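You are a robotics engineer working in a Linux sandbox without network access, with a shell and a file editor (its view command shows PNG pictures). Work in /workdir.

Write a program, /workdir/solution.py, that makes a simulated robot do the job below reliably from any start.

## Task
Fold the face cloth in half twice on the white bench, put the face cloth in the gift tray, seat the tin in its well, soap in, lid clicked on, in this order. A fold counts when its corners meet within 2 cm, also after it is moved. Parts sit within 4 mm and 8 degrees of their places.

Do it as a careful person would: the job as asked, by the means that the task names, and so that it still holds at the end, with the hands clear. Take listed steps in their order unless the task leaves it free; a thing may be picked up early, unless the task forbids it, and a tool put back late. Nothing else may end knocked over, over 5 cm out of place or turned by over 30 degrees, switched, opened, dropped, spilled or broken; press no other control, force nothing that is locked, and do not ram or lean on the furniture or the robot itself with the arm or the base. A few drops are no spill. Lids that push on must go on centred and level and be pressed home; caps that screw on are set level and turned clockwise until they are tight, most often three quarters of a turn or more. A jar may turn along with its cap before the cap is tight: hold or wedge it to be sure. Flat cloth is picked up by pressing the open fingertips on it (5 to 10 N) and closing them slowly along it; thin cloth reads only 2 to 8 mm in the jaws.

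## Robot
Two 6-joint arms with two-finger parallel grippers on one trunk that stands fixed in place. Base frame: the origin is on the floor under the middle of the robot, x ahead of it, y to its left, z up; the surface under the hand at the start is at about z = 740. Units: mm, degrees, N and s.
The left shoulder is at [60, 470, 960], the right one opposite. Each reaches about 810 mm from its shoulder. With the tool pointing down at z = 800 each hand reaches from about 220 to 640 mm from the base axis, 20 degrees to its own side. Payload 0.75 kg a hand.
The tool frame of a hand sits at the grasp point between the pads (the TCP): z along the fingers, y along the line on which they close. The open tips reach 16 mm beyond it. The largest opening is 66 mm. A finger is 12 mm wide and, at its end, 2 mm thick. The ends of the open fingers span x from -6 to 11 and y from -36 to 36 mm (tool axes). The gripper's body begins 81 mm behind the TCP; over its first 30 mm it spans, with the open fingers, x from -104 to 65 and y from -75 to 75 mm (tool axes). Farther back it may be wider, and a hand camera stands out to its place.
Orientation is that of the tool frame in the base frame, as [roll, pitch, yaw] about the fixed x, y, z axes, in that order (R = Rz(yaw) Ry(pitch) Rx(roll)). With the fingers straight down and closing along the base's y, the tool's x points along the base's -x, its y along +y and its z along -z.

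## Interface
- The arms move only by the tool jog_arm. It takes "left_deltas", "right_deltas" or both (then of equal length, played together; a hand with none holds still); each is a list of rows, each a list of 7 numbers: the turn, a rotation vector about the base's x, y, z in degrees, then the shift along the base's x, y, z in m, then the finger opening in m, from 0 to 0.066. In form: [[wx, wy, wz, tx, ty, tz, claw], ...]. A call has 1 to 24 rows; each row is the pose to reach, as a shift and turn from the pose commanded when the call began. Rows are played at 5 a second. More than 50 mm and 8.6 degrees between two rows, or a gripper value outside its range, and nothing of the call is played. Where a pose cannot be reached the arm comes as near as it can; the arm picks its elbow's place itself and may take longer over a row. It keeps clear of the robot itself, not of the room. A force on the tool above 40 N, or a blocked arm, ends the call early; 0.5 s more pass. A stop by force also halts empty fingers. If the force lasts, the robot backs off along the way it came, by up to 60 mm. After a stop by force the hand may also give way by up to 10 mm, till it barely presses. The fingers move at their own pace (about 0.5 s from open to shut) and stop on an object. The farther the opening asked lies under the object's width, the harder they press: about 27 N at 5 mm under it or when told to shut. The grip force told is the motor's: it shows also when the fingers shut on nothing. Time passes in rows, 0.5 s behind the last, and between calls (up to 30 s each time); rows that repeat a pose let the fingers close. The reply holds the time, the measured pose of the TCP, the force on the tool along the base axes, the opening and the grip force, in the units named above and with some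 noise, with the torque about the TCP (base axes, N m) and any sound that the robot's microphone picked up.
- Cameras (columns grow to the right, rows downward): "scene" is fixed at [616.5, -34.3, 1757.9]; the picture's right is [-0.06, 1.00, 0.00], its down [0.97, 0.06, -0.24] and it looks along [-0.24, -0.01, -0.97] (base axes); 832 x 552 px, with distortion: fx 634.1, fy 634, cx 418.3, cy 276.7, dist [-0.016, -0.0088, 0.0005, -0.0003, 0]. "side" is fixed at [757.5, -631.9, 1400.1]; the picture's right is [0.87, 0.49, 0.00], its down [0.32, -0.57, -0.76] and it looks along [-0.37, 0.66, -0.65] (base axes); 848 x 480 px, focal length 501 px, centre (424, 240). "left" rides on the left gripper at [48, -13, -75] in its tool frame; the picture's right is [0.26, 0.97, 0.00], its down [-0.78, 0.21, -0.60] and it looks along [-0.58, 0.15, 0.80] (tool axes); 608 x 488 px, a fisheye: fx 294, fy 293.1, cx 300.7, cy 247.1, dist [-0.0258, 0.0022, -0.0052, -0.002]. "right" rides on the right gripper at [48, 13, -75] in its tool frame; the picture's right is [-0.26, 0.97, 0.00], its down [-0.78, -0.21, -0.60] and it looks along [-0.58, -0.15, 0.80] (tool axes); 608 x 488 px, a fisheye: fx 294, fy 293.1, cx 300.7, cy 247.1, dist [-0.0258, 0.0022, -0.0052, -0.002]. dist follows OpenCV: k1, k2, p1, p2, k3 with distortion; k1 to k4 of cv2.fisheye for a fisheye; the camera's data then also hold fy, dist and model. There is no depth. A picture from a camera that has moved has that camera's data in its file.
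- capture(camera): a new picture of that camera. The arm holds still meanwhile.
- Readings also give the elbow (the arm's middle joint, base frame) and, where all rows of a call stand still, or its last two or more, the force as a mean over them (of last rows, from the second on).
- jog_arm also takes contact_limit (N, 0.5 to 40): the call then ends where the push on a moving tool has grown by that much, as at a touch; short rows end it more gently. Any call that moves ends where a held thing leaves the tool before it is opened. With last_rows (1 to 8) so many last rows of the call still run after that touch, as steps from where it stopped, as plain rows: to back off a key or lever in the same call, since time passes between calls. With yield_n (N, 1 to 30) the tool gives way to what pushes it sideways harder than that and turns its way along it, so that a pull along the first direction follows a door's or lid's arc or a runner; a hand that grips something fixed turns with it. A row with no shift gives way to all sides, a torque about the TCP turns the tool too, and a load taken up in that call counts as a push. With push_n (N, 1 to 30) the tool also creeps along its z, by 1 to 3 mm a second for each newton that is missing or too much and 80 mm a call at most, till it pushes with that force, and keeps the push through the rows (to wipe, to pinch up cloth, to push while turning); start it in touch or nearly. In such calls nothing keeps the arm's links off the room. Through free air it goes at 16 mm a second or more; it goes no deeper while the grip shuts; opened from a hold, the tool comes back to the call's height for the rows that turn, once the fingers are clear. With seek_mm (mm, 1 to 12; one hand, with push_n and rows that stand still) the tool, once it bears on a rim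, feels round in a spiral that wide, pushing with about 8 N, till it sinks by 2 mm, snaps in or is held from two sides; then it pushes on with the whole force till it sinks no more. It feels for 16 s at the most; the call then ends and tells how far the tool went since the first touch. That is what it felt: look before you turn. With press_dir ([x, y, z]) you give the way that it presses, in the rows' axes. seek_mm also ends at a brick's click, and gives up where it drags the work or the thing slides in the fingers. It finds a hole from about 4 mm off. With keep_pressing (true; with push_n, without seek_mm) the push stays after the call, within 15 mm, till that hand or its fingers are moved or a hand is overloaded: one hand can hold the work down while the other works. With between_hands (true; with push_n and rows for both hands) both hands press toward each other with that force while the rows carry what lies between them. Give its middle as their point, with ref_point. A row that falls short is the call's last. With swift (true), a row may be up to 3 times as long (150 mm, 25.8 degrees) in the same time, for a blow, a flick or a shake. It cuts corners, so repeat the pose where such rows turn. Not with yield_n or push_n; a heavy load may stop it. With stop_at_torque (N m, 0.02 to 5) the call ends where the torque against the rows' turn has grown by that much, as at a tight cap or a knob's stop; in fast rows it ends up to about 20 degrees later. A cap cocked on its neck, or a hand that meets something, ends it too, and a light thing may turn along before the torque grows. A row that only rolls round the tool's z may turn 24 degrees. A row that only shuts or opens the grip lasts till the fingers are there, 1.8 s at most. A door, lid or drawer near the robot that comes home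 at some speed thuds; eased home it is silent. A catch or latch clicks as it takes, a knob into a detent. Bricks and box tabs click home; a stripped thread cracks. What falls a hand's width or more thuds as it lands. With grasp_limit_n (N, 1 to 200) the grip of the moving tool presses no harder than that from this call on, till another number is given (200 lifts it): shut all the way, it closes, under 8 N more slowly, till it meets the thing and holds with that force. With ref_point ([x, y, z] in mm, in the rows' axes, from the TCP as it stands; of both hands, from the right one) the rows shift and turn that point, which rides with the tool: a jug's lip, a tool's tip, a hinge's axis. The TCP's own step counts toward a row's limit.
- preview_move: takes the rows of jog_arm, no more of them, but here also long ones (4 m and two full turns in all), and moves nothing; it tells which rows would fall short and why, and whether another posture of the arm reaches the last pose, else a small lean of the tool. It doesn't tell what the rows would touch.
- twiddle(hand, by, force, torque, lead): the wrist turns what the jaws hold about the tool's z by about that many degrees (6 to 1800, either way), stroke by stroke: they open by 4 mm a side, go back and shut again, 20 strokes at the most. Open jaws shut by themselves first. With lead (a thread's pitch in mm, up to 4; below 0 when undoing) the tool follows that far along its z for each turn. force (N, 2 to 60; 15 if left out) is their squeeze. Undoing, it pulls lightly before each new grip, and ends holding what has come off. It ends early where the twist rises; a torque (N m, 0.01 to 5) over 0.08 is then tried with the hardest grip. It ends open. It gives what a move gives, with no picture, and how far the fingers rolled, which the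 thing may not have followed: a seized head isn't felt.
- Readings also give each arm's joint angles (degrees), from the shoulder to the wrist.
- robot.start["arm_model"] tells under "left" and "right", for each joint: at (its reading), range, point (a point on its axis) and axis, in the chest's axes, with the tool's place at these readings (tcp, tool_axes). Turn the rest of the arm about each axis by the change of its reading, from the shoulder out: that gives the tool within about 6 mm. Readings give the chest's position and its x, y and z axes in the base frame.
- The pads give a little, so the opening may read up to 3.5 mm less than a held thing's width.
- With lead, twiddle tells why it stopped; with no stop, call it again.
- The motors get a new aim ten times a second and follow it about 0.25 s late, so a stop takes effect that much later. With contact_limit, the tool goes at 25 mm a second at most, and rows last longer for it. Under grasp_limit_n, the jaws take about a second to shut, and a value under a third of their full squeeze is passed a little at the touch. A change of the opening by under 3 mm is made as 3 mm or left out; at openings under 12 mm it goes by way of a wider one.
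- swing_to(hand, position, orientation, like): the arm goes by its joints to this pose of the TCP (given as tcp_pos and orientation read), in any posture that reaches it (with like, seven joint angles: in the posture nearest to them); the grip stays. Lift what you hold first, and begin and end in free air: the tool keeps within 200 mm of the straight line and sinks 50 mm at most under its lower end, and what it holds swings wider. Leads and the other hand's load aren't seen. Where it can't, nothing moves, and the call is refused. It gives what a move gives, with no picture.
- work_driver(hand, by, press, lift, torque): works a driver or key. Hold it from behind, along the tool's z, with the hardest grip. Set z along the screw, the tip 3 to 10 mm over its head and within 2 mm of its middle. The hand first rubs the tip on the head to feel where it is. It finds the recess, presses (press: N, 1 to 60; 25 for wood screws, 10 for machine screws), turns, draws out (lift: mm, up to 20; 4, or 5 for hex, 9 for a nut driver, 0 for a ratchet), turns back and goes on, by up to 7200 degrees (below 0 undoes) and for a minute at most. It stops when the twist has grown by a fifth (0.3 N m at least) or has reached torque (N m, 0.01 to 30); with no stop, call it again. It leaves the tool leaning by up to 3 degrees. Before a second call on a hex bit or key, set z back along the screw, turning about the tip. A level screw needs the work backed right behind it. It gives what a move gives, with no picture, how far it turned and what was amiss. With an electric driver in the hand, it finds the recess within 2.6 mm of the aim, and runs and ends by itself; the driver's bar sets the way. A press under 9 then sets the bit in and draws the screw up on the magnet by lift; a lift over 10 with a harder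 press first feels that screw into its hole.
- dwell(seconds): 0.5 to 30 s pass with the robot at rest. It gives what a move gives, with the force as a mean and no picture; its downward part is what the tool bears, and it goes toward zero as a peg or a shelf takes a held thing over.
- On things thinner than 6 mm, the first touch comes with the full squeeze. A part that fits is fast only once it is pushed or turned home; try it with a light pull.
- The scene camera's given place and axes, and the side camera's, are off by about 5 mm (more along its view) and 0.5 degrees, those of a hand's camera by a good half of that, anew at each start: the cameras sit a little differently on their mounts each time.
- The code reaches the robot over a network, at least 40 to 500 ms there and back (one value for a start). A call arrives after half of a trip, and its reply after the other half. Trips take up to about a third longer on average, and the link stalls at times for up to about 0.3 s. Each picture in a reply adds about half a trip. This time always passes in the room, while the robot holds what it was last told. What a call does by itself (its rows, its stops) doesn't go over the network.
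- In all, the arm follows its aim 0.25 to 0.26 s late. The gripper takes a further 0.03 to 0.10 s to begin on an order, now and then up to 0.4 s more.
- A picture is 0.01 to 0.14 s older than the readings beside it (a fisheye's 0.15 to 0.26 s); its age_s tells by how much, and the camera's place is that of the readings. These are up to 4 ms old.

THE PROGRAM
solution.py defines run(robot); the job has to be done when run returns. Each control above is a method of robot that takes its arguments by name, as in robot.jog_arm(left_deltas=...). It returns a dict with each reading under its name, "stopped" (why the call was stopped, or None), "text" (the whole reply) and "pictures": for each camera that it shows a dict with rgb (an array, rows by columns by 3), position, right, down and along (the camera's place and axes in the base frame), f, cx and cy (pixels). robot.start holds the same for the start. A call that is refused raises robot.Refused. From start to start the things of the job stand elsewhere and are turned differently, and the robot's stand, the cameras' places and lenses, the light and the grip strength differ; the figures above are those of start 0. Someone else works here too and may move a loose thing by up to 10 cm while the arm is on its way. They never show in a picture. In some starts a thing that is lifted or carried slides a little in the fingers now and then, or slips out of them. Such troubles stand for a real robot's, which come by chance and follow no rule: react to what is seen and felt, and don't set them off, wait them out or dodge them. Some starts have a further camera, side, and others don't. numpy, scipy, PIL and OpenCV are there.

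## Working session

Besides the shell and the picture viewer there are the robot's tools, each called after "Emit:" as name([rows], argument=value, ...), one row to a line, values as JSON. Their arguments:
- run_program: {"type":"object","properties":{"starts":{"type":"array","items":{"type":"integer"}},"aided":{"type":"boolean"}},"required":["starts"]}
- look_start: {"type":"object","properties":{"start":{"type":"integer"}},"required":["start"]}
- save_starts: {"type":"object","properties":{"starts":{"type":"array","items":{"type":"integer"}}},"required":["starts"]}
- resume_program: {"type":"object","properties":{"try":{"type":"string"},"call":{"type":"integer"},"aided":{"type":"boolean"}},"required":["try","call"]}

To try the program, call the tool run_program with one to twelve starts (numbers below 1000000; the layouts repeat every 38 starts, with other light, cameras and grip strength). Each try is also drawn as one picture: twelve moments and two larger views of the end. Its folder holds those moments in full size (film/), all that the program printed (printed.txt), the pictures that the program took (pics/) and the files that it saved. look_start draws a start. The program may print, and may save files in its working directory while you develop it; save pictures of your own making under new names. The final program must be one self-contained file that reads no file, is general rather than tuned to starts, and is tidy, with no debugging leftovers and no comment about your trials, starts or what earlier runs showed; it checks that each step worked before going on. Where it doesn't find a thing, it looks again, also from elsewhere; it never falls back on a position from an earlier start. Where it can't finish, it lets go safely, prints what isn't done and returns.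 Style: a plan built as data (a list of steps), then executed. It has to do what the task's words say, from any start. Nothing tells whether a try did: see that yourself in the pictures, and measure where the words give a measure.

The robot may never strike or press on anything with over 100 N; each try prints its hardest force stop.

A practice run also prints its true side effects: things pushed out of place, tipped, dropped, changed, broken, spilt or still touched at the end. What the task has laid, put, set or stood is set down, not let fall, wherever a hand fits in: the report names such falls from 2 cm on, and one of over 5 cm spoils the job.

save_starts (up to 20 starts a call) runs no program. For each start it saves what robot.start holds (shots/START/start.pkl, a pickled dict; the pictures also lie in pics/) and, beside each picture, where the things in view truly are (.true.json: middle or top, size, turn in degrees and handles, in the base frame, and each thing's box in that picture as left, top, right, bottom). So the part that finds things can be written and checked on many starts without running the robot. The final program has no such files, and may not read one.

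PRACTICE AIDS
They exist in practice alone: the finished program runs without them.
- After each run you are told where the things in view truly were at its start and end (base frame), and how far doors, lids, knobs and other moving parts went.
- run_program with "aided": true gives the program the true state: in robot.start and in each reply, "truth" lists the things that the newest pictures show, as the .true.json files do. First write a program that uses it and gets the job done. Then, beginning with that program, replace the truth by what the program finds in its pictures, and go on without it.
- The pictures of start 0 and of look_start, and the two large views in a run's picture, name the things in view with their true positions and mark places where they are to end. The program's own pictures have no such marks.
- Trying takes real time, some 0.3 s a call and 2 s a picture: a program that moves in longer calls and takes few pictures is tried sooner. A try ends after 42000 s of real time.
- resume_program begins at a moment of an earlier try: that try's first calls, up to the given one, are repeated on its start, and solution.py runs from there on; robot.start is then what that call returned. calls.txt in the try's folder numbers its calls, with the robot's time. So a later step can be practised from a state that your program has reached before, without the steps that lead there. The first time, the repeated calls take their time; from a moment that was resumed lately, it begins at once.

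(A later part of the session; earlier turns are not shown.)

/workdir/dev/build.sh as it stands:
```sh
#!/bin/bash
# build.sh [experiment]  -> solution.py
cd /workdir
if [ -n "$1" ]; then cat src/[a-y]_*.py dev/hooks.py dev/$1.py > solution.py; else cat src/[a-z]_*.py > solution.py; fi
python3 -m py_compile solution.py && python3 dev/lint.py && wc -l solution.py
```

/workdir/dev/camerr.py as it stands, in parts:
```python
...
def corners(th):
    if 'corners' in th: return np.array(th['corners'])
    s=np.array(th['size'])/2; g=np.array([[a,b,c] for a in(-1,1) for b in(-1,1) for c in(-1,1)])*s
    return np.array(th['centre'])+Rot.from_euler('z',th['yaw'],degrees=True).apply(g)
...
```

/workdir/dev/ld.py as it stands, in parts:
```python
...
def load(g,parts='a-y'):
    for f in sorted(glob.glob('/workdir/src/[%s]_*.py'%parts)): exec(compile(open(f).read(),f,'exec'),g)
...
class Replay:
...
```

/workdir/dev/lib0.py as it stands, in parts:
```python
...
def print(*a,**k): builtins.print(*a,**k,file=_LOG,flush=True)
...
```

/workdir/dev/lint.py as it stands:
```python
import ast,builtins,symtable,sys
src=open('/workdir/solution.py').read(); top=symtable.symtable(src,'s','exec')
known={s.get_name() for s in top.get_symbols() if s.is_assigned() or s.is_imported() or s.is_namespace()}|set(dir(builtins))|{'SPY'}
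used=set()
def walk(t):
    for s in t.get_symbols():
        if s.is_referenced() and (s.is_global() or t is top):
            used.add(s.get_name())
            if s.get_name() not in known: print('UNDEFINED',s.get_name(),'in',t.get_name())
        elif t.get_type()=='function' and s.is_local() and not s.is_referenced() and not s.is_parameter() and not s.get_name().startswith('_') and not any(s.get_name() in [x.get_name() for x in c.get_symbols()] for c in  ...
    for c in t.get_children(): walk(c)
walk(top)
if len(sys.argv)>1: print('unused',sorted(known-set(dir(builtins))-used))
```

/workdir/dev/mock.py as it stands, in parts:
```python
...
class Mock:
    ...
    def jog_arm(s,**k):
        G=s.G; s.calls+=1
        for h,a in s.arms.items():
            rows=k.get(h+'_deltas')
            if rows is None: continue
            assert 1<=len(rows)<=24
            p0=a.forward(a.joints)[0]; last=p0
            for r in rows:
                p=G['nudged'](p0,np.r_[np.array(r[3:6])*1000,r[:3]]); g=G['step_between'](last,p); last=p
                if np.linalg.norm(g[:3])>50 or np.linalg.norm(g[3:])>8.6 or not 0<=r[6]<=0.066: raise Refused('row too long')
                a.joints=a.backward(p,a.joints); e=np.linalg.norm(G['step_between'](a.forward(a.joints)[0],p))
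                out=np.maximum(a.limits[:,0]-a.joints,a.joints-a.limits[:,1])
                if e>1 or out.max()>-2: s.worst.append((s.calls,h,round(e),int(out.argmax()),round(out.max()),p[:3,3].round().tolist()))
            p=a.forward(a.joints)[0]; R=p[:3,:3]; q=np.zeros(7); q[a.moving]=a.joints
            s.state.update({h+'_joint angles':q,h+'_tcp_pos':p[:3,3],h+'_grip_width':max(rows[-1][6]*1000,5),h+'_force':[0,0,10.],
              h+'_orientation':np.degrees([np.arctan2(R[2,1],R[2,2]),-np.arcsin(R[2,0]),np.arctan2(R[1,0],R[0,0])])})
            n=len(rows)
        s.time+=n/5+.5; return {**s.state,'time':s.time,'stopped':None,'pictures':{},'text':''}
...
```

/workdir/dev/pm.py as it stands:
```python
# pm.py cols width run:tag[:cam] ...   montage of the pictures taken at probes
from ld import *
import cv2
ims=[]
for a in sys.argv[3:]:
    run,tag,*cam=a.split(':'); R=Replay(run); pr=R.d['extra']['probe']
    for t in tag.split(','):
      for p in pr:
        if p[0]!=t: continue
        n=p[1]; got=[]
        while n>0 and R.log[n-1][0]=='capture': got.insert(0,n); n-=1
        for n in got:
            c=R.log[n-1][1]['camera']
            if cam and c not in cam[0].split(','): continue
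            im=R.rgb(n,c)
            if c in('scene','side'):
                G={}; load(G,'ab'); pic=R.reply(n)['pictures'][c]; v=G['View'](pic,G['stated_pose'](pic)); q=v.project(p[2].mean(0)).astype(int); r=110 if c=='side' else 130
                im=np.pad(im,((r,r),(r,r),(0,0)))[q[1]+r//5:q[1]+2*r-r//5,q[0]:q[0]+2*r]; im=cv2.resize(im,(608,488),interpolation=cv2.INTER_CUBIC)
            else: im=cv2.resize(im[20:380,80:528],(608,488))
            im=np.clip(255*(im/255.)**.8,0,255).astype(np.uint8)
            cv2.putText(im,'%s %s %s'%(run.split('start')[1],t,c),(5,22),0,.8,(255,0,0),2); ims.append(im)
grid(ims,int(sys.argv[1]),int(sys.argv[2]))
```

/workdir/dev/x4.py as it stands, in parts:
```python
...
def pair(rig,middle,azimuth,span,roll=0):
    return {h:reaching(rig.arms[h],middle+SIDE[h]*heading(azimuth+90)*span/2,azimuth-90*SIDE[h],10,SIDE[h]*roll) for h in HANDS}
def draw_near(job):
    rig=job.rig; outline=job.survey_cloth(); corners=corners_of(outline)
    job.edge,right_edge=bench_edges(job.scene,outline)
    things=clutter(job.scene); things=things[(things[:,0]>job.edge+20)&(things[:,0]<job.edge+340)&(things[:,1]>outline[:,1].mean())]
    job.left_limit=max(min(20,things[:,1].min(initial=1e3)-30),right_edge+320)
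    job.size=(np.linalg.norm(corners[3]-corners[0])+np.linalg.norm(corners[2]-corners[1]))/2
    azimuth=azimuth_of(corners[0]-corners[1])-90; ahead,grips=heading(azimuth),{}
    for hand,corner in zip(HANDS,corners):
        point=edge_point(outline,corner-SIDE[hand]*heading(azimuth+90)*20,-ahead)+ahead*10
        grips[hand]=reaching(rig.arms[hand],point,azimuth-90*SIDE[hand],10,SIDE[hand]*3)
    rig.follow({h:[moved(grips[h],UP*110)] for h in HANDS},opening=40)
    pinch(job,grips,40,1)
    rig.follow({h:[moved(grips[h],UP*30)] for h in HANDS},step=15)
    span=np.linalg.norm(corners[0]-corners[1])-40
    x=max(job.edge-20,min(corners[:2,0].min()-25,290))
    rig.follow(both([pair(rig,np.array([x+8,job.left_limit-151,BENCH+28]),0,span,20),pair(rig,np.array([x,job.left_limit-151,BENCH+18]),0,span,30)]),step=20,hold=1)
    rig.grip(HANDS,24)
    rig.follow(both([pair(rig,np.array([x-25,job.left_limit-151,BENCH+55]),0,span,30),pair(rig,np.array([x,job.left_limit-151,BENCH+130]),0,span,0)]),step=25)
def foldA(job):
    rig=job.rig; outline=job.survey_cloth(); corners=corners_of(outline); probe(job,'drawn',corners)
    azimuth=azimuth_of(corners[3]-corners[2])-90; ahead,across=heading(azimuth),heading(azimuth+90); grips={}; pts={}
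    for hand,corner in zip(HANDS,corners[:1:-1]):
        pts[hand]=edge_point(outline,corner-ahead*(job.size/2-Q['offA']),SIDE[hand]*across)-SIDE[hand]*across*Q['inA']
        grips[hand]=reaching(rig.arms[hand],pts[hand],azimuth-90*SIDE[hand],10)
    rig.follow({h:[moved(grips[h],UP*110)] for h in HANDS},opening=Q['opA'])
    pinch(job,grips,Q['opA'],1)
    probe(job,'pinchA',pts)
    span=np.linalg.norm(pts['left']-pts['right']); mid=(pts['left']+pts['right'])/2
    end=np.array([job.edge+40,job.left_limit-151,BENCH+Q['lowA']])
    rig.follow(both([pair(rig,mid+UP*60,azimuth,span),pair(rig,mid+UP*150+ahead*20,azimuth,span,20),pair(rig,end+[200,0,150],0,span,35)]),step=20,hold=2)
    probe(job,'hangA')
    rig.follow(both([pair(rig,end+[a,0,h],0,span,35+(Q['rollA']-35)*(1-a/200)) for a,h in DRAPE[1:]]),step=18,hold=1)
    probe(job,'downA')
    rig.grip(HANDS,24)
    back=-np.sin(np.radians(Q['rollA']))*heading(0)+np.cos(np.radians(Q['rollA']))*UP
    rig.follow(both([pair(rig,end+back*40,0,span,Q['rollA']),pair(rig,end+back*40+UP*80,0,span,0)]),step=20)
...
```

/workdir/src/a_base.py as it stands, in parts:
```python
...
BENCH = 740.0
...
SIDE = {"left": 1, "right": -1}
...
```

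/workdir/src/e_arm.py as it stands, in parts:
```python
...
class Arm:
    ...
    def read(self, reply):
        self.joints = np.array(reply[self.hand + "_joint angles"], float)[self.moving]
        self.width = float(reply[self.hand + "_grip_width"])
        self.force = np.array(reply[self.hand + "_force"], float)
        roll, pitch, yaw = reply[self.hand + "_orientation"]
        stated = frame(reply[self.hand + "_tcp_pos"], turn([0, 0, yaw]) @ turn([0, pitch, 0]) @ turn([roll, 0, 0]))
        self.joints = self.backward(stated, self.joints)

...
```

```bash
cd /workdir; python3 - <<'E'
s=open('dev/x4.py').read()
s=s.replace("azimuth-90*SIDE[h],10,SIDE[h]*roll)","azimuth-90*SIDE[h],0,SIDE[h]*roll)").replace("azimuth-90*SIDE[hand],10","azimuth-90*SIDE[hand],0")
s=s.replace("BENCH+28]),0,span,20)","BENCH+28]),0,span,10)").replace("BENCH+18]),0,span,30)","BENCH+16]),0,span,15)").replace("x-25,job.left_limit-151,BENCH+55]),0,span,30)","x-22,job.left_limit-151,BENCH+36]),0,span,15)")
s=s.replace("x=max(job.edge-20,min(corners[:2,0].min()-25,290))","x=max(job.edge-20,min(corners[:2,0].min()-20,290),255)")
s=s.replace("end=np.array([job.edge+40,","end=np.array([max(job.edge+40,330),")
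open('dev/x4.py','w').write(s)
s=open('dev/mock.py').read()
s=s.replace("if e>1 or out.max()>-2: s.worst.append((s.calls,h,round(e),int(out.argmax()),round(out.max()),","if e>1 or out.max()>-2 or abs(a.joints[4])<14: s.worst.append((s.calls,h,round(e),int(out.argmax()),round(out.max()),round(a.joints[4]),")
open('dev/mock.py','w').write(s)
E
dev/build.sh x4; python3 dev/m4.py 2>&1 | cut -c1-2500
```

```text
1144 solution.py
0:270,20  1:228,-27  2:276,20  3:276,-1  4:278,20  5:326,20  6:282,14  7:288,-5  8:288,-10  9:230,20 [(67, 'left', 0, 1, -48, 13, [573.0, 349.0, 873.0])] 10:284,20  11:278,20  12:268,20  13:222,20  14:326,84  15:274,10  16:278,8  17:232,-20  18:340,20  19:278,13  20:274,-10  21:276,34  22:286,20  23:282,20  24:280,20  25:276,18  26:274,20  27:274,20  28:288,20  29:280,10  30:238,34 [(67, 'left', 0, 1, -55, 13, [556.0, 399.0, 896.0])] 31:232,20  32:288,20  33:268,20  34:270,17  35:330,20  36:286,20  37:292,-50 [(16, 'right', 0, 2, -30, 14, [281.0, -330.0, 768.0])] 
```

Emit:
run_program(starts=[0,2,5,9,15,17,21,37], aided=true)

```text
start 0: the program ran to its end; ended at 177 s after 89 calls; force stops 0; side effects: none; picture: runs/013_start0/film.png
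truly, at the start (base frame, mm): face cloth middle [528.0, -172.0, 743.0], its own corners [[333.0, -66.0, 743.0], [420.0, -355.0, 743.0], [712.0, -274.0, 743.0], [626.0, 15.0, 743.0]], 100% lying open; white bench top [680.0, 190.0, 740.0], turned -90.0 degrees; gift tray top [572.0, 247.0, 745.0], turned -95.0 degrees; gift tray middle [569.0, 210.0, 754.0], turned -95.0 degrees; soap tin middle [330.0, 313.0, 760.0], turned -129.0 degrees; round soap middle [366.0, 205.0, 758.0], turned 90.0 degrees; soap tin lid middle [318.0, 130.0, 752.0], turned -172.0 degrees; tin board middle [366.0, 205.0, 743.0], turned -90.0 degrees; folded yellow t-shirt middle [504.0, 556.0, 775.0], turned -89.0 degrees
truly, at the end (base frame, mm): face cloth middle [553.0, 245.0, 762.0], its own corners [[634.0, 302.0, 748.0], [621.0, 289.0, 759.0], [617.0, 326.0, 753.0], [604.0, 329.0, 749.0]], 28% lying open; white bench top [680.0, 190.0, 740.0], turned -90.0 degrees; gift tray top [572.0, 247.0, 745.0], turned -95.0 degrees; gift tray middle [569.0, 210.0, 754.0], turned -95.0 degrees; soap tin middle [330.0, 313.0, 760.0], turned -129.0 degrees; round soap middle [366.0, 205.0, 758.0], turned 90.0 degrees; soap tin lid middle [318.0, 130.0, 752.0], turned -172.0 degrees; folded yellow t-shirt middle [504.0, 556.0, 775.0], turned -89.0 degrees; folded yellow t-shirt middle [521.0, 561.0, 755.0], turned -91.0 degrees; shirt board middle [510.0, 560.0, 743.0], turned -90.0 degrees; tin board middle [366.0, 205.0, 743.0], turned -90.0 degrees
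{}
fold1 | -37 14 0 | -30 17 0 | top 761
fold2 | 26 -35 0 | 9 -45 9 | 13 -10 4 | top 778
carried | 30 -27 -1 | 17 -40 10 | 13 -3 4 | top 789

start 2: the program ran to its end; ended at 97 s after 48 calls; force stops 0; side effects: face cloth is still touched; picture: runs/013_start2/film.png
truly, at the start (base frame, mm): face cloth middle [535.0, -55.0, 743.0], its own corners [[354.0, 73.0, 743.0], [406.0, -224.0, 743.0], [706.0, -178.0, 743.0], [654.0, 119.0, 743.0]], 100% lying open; white bench top [680.0, 290.0, 740.0], turned -90.0 degrees; gift tray top [560.0, 337.0, 745.0], turned -95.0 degrees; gift tray middle [557.0, 300.0, 754.0], turned -95.0 degrees; soap tin middle [366.0, 395.0, 760.0], turned 90.0 degrees; round soap middle [366.0, 305.0, 758.0], turned 90.0 degrees; soap tin lid middle [340.0, 192.0, 752.0], turned 126.0 degrees; tin board middle [366.0, 305.0, 743.0], turned -90.0 degrees; folded yellow t-shirt middle [503.0, 656.0, 775.0], turned -89.0 degrees; folded yellow t-shirt middle [520.0, 661.0, 755.0], turned -91.0 degrees; shirt board middle [510.0, 660.0, 743.0], turned -90.0 degrees
truly, at the end (base frame, mm): face cloth middle [429.0, -132.0, 752.0], its own corners [[261.0, -8.0, 738.0], [358.0, -290.0, 743.0], [555.0, -276.0, 743.0], [556.0, 25.0, 743.0]], 88% lying open; white bench top [680.0, 290.0, 740.0], turned -90.0 degrees; gift tray top [560.0, 337.0, 745.0], turned -95.0 degrees; gift tray middle [557.0, 300.0, 754.0], turned -95.0 degrees; soap tin middle [366.0, 395.0, 760.0], turned 90.0 degrees; round soap middle [366.0, 305.0, 758.0], turned 90.0 degrees; soap tin lid middle [340.0, 192.0, 752.0], turned 126.0 degrees; tin board middle [366.0, 305.0, 743.0], turned -90.0 degrees
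{'opA': 30, 'opB': 50}
<run_path>.Trouble: move stopped: stopped in row 4 (left hand): the held thing left the tool; the commanded pose is now the measured one

start 5: the program ran to its end; ended at 168 s after 96 calls; force stops 0; side effects: none; picture: runs/013_start5/film.png
truly, at the start (base frame, mm): face cloth middle [569.0, -114.0, 743.0], its own corners [[411.0, 41.0, 743.0], [414.0, -261.0, 743.0], [718.0, -263.0, 743.0], [714.0, 39.0, 743.0]], 100% lying open; white bench top [730.0, 290.0, 740.0], turned -90.0 degrees; gift tray top [622.0, 327.0, 745.0], turned -88.0 degrees; gift tray middle [623.0, 290.0, 754.0], turned -88.0 degrees; soap tin middle [409.0, 383.0, 760.0], turned 87.0 degrees; round soap middle [404.0, 293.0, 758.0], turned 87.0 degrees; soap tin lid middle [399.0, 203.0, 752.0], turned 87.0 degrees; tin board middle [404.0, 293.0, 743.0], turned -93.0 degrees
truly, at the end (base frame, mm): face cloth middle [605.0, 328.0, 760.0], its own corners [[682.0, 391.0, 748.0], [657.0, 395.0, 764.0], [647.0, 421.0, 753.0], [636.0, 371.0, 747.0]], 29% lying open; white bench top [730.0, 290.0, 740.0], turned -90.0 degrees; gift tray top [622.0, 327.0, 745.0], turned -88.0 degrees; gift tray middle [623.0, 290.0, 754.0], turned -88.0 degrees; soap tin middle [409.0, 383.0, 760.0], turned 87.0 degrees; round soap middle [404.0, 293.0, 758.0], turned 87.0 degrees; soap tin lid middle [399.0, 203.0, 752.0], turned 87.0 degrees; tin board middle [404.0, 293.0, 743.0], turned -93.0 degrees; folded yellow t-shirt middle [553.0, 656.0, 775.0], turned -89.0 degrees; folded yellow t-shirt middle [570.0, 661.0, 755.0], turned -91.0 degrees; shirt board middle [560.0, 660.0, 743.0], turned -90.0 degrees
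{'opA': 50, 'opB': 66}
fold1 | -37 14 2 | -24 14 0 | top 758
fold2 | 25 -43 0 | 2 -27 6 | 5 6 4 | top 780
carried | 46 20 1 | 21 24 17 | 11 50 6 | top 784

start 9: the program ran to its end; ended at 192 s after 101 calls; force stops 0; side effects: none; picture: runs/013_start9/film.png
truly, at the start (base frame, mm): face cloth middle [456.0, -69.0, 743.0], its own corners [[299.0, 87.0, 743.0], [300.0, -215.0, 743.0], [604.0, -219.0, 743.0], [602.0, 83.0, 743.0]], 100% lying open; white bench top [630.0, 290.0, 740.0], turned -90.0 degrees; gift tray top [520.0, 356.0, 745.0], turned -91.0 degrees; gift tray middle [519.0, 318.0, 754.0], turned -91.0 degrees; soap tin middle [289.0, 445.0, 759.0], turned -29.0 degrees; round soap middle [316.0, 305.0, 758.0], turned 90.0 degrees; soap tin lid middle [274.0, 185.0, 751.0], turned -123.0 degrees; tin board middle [316.0, 305.0, 743.0], turned -90.0 degrees; folded yellow t-shirt middle [453.0, 656.0, 775.0], turned -89.0 degrees; folded yellow t-shirt middle [470.0, 661.0, 755.0], turned -91.0 degrees; shirt board middle [460.0, 660.0, 743.0], turned -90.0 degrees
truly, at the end (base frame, mm): face cloth middle [500.0, 353.0, 760.0], its own corners [[585.0, 414.0, 748.0], [553.0, 421.0, 759.0], [530.0, 452.0, 748.0], [565.0, 429.0, 752.0]], 28% lying open; white bench top [630.0, 290.0, 740.0], turned -90.0 degrees; gift tray top [520.0, 356.0, 745.0], turned -91.0 degrees; gift tray middle [519.0, 318.0, 754.0], turned -91.0 degrees; soap tin middle [289.0, 445.0, 759.0], turned -29.0 degrees; round soap middle [316.0, 305.0, 758.0], turned 90.0 degrees; soap tin lid middle [274.0, 185.0, 751.0], turned -123.0 degrees; folded yellow t-shirt middle [453.0, 656.0, 775.0], turned -89.0 degrees; tin board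 middle [316.0, 305.0, 743.0], turned -90.0 degrees; folded yellow t-shirt middle [470.0, 661.0, 755.0], turned -91.0 degrees; shirt board middle [460.0, 660.0, 743.0], turned -90.0 degrees
{'rollA': 15, 'rollB': 15}
fold1 | -36 11 1 | -22 10 0 | top 761
fold2 | 19 -23 -4 | -10 -9 5 | -16 24 -4 | top 788
carried | 20 -15 -4 | -12 -8 7 | -35 23 -4 | top 783

start 15: the program ran to its end; ended at 173 s after 94 calls; force stops 0; side effects: none; picture: runs/013_start15/film.png
truly, at the start (base frame, mm): face cloth middle [480.0, -226.0, 743.0], its own corners [[315.0, -78.0, 743.0], [332.0, -380.0, 743.0], [636.0, -368.0, 743.0], [618.0, -66.0, 743.0]], 100% lying open; white bench top [680.0, 190.0, 740.0], turned -90.0 degrees; gift tray top [572.0, 248.0, 745.0], turned -85.0 degrees; gift tray middle [575.0, 211.0, 754.0], turned -85.0 degrees; soap tin middle [332.0, 336.0, 760.0], turned -1.0 degrees; round soap middle [349.0, 231.0, 758.0], turned 88.0 degrees; soap tin lid middle [347.0, 141.0, 752.0], turned 88.0 degrees; tin board middle [349.0, 231.0, 743.0], turned -92.0 degrees; folded yellow t-shirt middle [503.0, 556.0, 775.0], turned -89.0 degrees; folded yellow t-shirt middle [520.0, 561.0, 755.0], turned -91.0 degrees
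truly, at the end (base frame, mm): face cloth middle [552.0, 236.0, 760.0], its own corners [[632.0, 301.0, 748.0], [610.0, 293.0, 756.0], [606.0, 328.0, 748.0], [599.0, 282.0, 748.0]], 28% lying open; white bench top [680.0, 190.0, 740.0], turned -90.0 degrees; gift tray top [572.0, 248.0, 745.0], turned -85.0 degrees; gift tray middle [575.0, 211.0, 754.0], turned -85.0 degrees; soap tin middle [332.0, 336.0, 760.0], turned -1.0 degrees; round soap middle [349.0, 231.0, 758.0], turned 88.0 degrees; soap tin lid middle [347.0, 141.0, 752.0], turned 88.0 degrees; folded yellow t-shirt middle [503.0, 556.0, 775.0], turned -89.0 degrees; folded yellow t-shirt middle [520.0, 561.0, 755.0], turned -91.0 degrees; shirt board middle [510.0, 560.0, 743.0], turned -90.0 degrees; tin board middle [349.0, 231.0, 743.0], turned -92.0 degrees
{'opA': 50, 'opB': 66, 'pushB': 12}
fold1 | -25 -1 0 | -41 0 0 | top 757
fold2 | 21 -30 2 | -2 -25 11 | -1 12 1 | top 781
carried | 33 19 0 | 11 11 8 | 7 46 0 | top 784

start 17: the program ran to its end; ended at 183 s after 89 calls; force stops 0; side effects: none; picture: runs/013_start17/film.png
truly, at the start (base frame, mm): face cloth middle [486.0, -248.0, 743.0], its own corners [[281.0, -165.0, 743.0], [399.0, -442.0, 743.0], [681.0, -328.0, 743.0], [562.0, -51.0, 743.0]], 100% lying open; white bench top [630.0, 140.0, 740.0], turned -90.0 degrees; gift tray top [530.0, 193.0, 745.0], turned -90.0 degrees; gift tray middle [530.0, 156.0, 754.0], turned -90.0 degrees; soap tin middle [291.0, 289.0, 760.0], turned -168.0 degrees; round soap middle [316.0, 155.0, 758.0], turned 90.0 degrees; soap tin lid middle [300.0, 79.0, 752.0], turned -33.0 degrees; tin board middle [316.0, 155.0, 743.0], turned -90.0 degrees; folded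 yellow t-shirt middle [454.0, 506.0, 775.0], turned -89.0 degrees; folded yellow t-shirt middle [471.0, 511.0, 755.0], turned -91.0 degrees; shirt board middle [460.0, 510.0, 743.0], turned -90.0 degrees
truly, at the end (base frame, mm): face cloth middle [512.0, 185.0, 759.0], its own corners [[587.0, 257.0, 748.0], [591.0, 234.0, 752.0], [566.0, 280.0, 748.0], [557.0, 253.0, 748.0]], 29% lying open; white bench top [630.0, 140.0, 740.0], turned -90.0 degrees; gift tray top [530.0, 193.0, 745.0], turned -90.0 degrees; gift tray middle [530.0, 156.0, 754.0], turned -90.0 degrees; soap tin middle [291.0, 289.0, 760.0], turned -168.0 degrees; round soap middle [316.0, 155.0, 758.0], turned 90.0 degrees; soap tin lid middle [300.0, 79.0, 752.0], turned -33.0 degrees; folded yellow t-shirt middle [454.0, 506.0, 775.0], turned -89.0 degrees; folded yellow t-shirt middle [471.0, 511.0, 755.0], turned -91.0 degrees; shirt board middle [460.0, 510.0, 743.0], turned -90.0 degrees; tin board middle [316.0, 155.0, 743.0], turned -90.0 degrees
{'rollA': 15, 'rollB': 15, 'opB': 50}
fold1 | -7 0 -6 | -67 17 0 | top 761
fold2 | 31 -11 -2 | 34 -35 1 | 19 17 -2 | top 779
carried | 30 4 0 | 34 -19 4 | 9 27 0 | top 785

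start 21: the program ran to its end; ended at 173 s after 93 calls; force stops 0; side effects: none; picture: runs/013_start21/film.png
truly, at the start (base frame, mm): face cloth middle [504.0, -21.0, 743.0], its own corners [[371.0, 157.0, 743.0], [328.0, -142.0, 743.0], [628.0, -191.0, 743.0], [671.0, 108.0, 743.0]], 100% lying open; white bench top [680.0, 340.0, 740.0], turned -90.0 degrees; gift tray top [582.0, 378.0, 745.0], turned -105.0 degrees; gift tray middle [573.0, 342.0, 754.0], turned -105.0 degrees; soap tin middle [313.0, 427.0, 759.0], turned -143.0 degrees; round soap middle [361.0, 349.0, 758.0], turned 91.0 degrees; soap tin lid middle [306.0, 267.0, 751.0], turned -110.0 degrees; tin board middle [361.0, 349.0, 743.0], turned -89.0 degrees
truly, at the end (base frame, mm): face cloth middle [563.0, 378.0, 758.0], its own corners [[662.0, 419.0, 748.0], [638.0, 421.0, 769.0], [625.0, 454.0, 755.0], [632.0, 408.0, 748.0]], 29% lying open; white bench top [680.0, 340.0, 740.0], turned -90.0 degrees; gift tray top [582.0, 378.0, 745.0], turned -105.0 degrees; gift tray middle [573.0, 342.0, 754.0], turned -105.0 degrees; soap tin middle [313.0, 427.0, 759.0], turned -143.0 degrees; round soap middle [361.0, 349.0, 758.0], turned 91.0 degrees; soap tin lid middle [306.0, 267.0, 751.0], turned -110.0 degrees; tin board middle [361.0, 349.0, 743.0], turned -89.0 degrees; folded yellow t-shirt middle [503.0, 706.0, 775.0], turned -89.0 degrees; folded yellow t-shirt middle [520.0, 711.0, 755.0], turned -91.0 degrees; shirt board middle [510.0, 710.0, 743.0], turned -90.0 degrees
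{'opA': 34, 'opB': 44}
fold1 | -21 8 0 | -8 10 -5 | top 768
fold2 | 40 -8 1 | 11 -2 15 | -3 24 10 | top 777
carried | 30 11 0 | 6 13 21 | -7 46 7 | top 787

start 37: the program ran to its end; ended at 221 s after 95 calls; force stops 0; side effects: none; picture: runs/013_start37/film.png
truly, at the start (base frame, mm): face cloth middle [532.0, -252.0, 743.0], its own corners [[369.0, -102.0, 743.0], [382.0, -403.0, 743.0], [686.0, -396.0, 743.0], [672.0, -95.0, 743.0]], 100% lying open; white bench top [680.0, 140.0, 740.0], turned -90.0 degrees; gift tray top [575.0, 181.0, 745.0], turned -97.0 degrees; gift tray middle [571.0, 144.0, 754.0], turned -97.0 degrees; soap tin middle [346.0, 227.0, 760.0], turned 19.0 degrees; round soap middle [366.0, 155.0, 758.0], turned 90.0 degrees; soap tin lid middle [333.0, 16.0, 750.0], turned 111.0 degrees; tin board middle [366.0, 155.0, 743.0], turned -90.0 degrees
truly, at the end (base frame, mm): face cloth middle [558.0, 182.0, 761.0], its own corners [[640.0, 243.0, 748.0], [643.0, 213.0, 761.0], [636.0, 238.0, 767.0], [597.0, 217.0, 747.0]], 27% lying open; white bench top [680.0, 140.0, 740.0], turned -90.0 degrees; gift tray top [575.0, 181.0, 745.0], turned -97.0 degrees; gift tray middle [571.0, 144.0, 754.0], turned -97.0 degrees; soap tin middle [346.0, 227.0, 760.0], turned 19.0 degrees; round soap middle [366.0, 155.0, 758.0], turned 90.0 degrees; soap tin lid middle [333.0, 16.0, 750.0], turned 111.0 degrees; folded yellow t-shirt middle [504.0, 506.0, 775.0], turned -89.0 degrees; folded yellow t-shirt middle [521.0, 511.0, 755.0], turned -91.0 degrees; shirt board middle [510.0, 510.0, 743.0], turned -90.0 degrees; tin board middle [366.0, 155.0, 743.0], turned -90.0 degrees
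{'opB': 66, 'pushB': 6}
fold1 | -6 9 -5 | -10 9 -4 | top 765
fold2 | 40 12 11 | 35 -17 13 | 30 5 18 | top 777
carried | 43 26 1 | 46 -4 14 | 39 21 20 | top 789
```

```bash
cd /workdir; cat > dev/t21.py <<'E'
from ld import *
load(globals())
I=lambda a:' '.join('%4d'%round(x) for x in np.ravel(a))
for tag in sys.argv[2].split(','):
 print(tag)
 for run in sorted(glob.glob('runs/%s_*'%sys.argv[1])):
  R=Replay(run[5:]); pr={p[0]:p for p in R.d['extra'].get('probe',[])}
  if tag not in pr: continue
  _,n,c,tips,w,data,top=pr[tag]
  if tag=='drawn': o=[I(x) for x in c]
  elif tag[-1]=='A': o=[I(c[k]-tips[h]) for k,h in((0,'left'),(3,'left'),(1,'right'),(2,'right'))]+['w %.1f %.1f'%(w['left'],w['right'])]
  else: h='right' if tag[-1]=='B' else 'left'; o=[I(c[k]-tips[h]) for k in range(4)]+['w %.1f'%w[h]]
  if tag=='pinchA': c0=pr['drawn'][2]; o=[I(tips['left']-(c0[0]+c0[3])/2),I(tips['right']-(c0[1]+c0[2])/2)]+o
  print('%2s'%run.split('start')[1],*o,sep='|')
E
python3 dev/t21.py 013 pinchA,hangA,downA; python3 dev/pm.py 4 400 013_start0:drawn,pinchA,hangA,downA 013_start5:drawn,pinchA,hangA,downA 013_start17:drawn,pinchA,hangA,downA
```

```text
pinchA
 0|  -8  -26    4| -10   10    1|-121   31   -1| 145   27   -2|-122   -9    0| 145  -14    0|w 3.4 7.3
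15| -10  -22    0| -18    8    3|-108   44    1| 133   16   -2|-108   10   -2| 151  -19   -4|w 4.6 4.2
17|  -7  -28    0| -11    8    0|-127   36    0| 131   29    0|-120   -8    2| 151  -15   -2|w 5.7 7.5
 2|  -9  -22    6| -13   14    0|-136   16   -6| 153   27   -2|-110  -23    1| 150  -15    1|w 0.0 8.1
21| -14  -16   15|  -9   17    3|-124   16  -12| 136   27   -3|-126  -21    0| 144  -11    2|w 12.2 3.5
37|  -1  -31   -1|  -7    9    1|-130   39    2| 135   21   -2|-128   -4    0| 137  -21   -2|w 5.5 4.1
 5| -24  -25   25| -25   13   19|-110   28  -20| 143   27   -1|-110  -15   -1| 144  -18   -1|w 4.5 8.0
 9| -11  -16   -4| -14   13   -2|-121   13    0| 145   27   -2|-119  -21    2| 149   -9    2|w 5.4 7.7
hangA
 0| -26   35 -119|   7   12 -145| -32  -10 -117| -27  -28 -140|w 2.9 3.4
15| -29   25 -115|  -8   24 -135|   3   -3 -121|   4  -10 -147|w 4.3 4.1
17|  -9   27 -140|   7   26 -132| -35  -10 -112| -17  -14 -144|w 5.1 3.6
21|  21   29 -119|  29   21 -125|   0  -11 -136|   5  -20 -134|w 4.5 2.8
37| -10   28 -141|   8   21 -136|   0  -12 -135|   9  -20 -136|w 5.0 3.8
 5|   0   27 -124|  14   16 -139|   1  -14 -118|  18  -28 -133|w 4.5 5.0
 9| -11   17 -124|  -9    9 -146|  -3  -21 -119|   0  -31 -134|w 5.0 4.0
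downA
 0| 115   34   -8| 152   20   -8| 112   -5  -11| 143  -22  -11|w 2.9 3.4
15| 111   32   -7| 135   33   -7| 120    5  -10| 161    5  -10|w 4.6 4.1
17| 131   26   -8| 138   25   -3|  85    5   -9| 151  -12   -9|w 5.4 3.3
21| 111   26   -7| 132   18   -7| 135   -8   -9| 143  -18   -4|w 4.6 2.8
37| 133   32   -8| 139   24   -3| 130   -5  -12| 140  -14   -8|w 5.2 3.9
 5| 114   30   -6| 151   15   -8| 118   -9  -10| 141  -24  -10|w 4.2 5.0
 9| 114   23   -4| 150   13   -5| 116  -15  -11| 138  -26  -11|w 5.1 4.0
```

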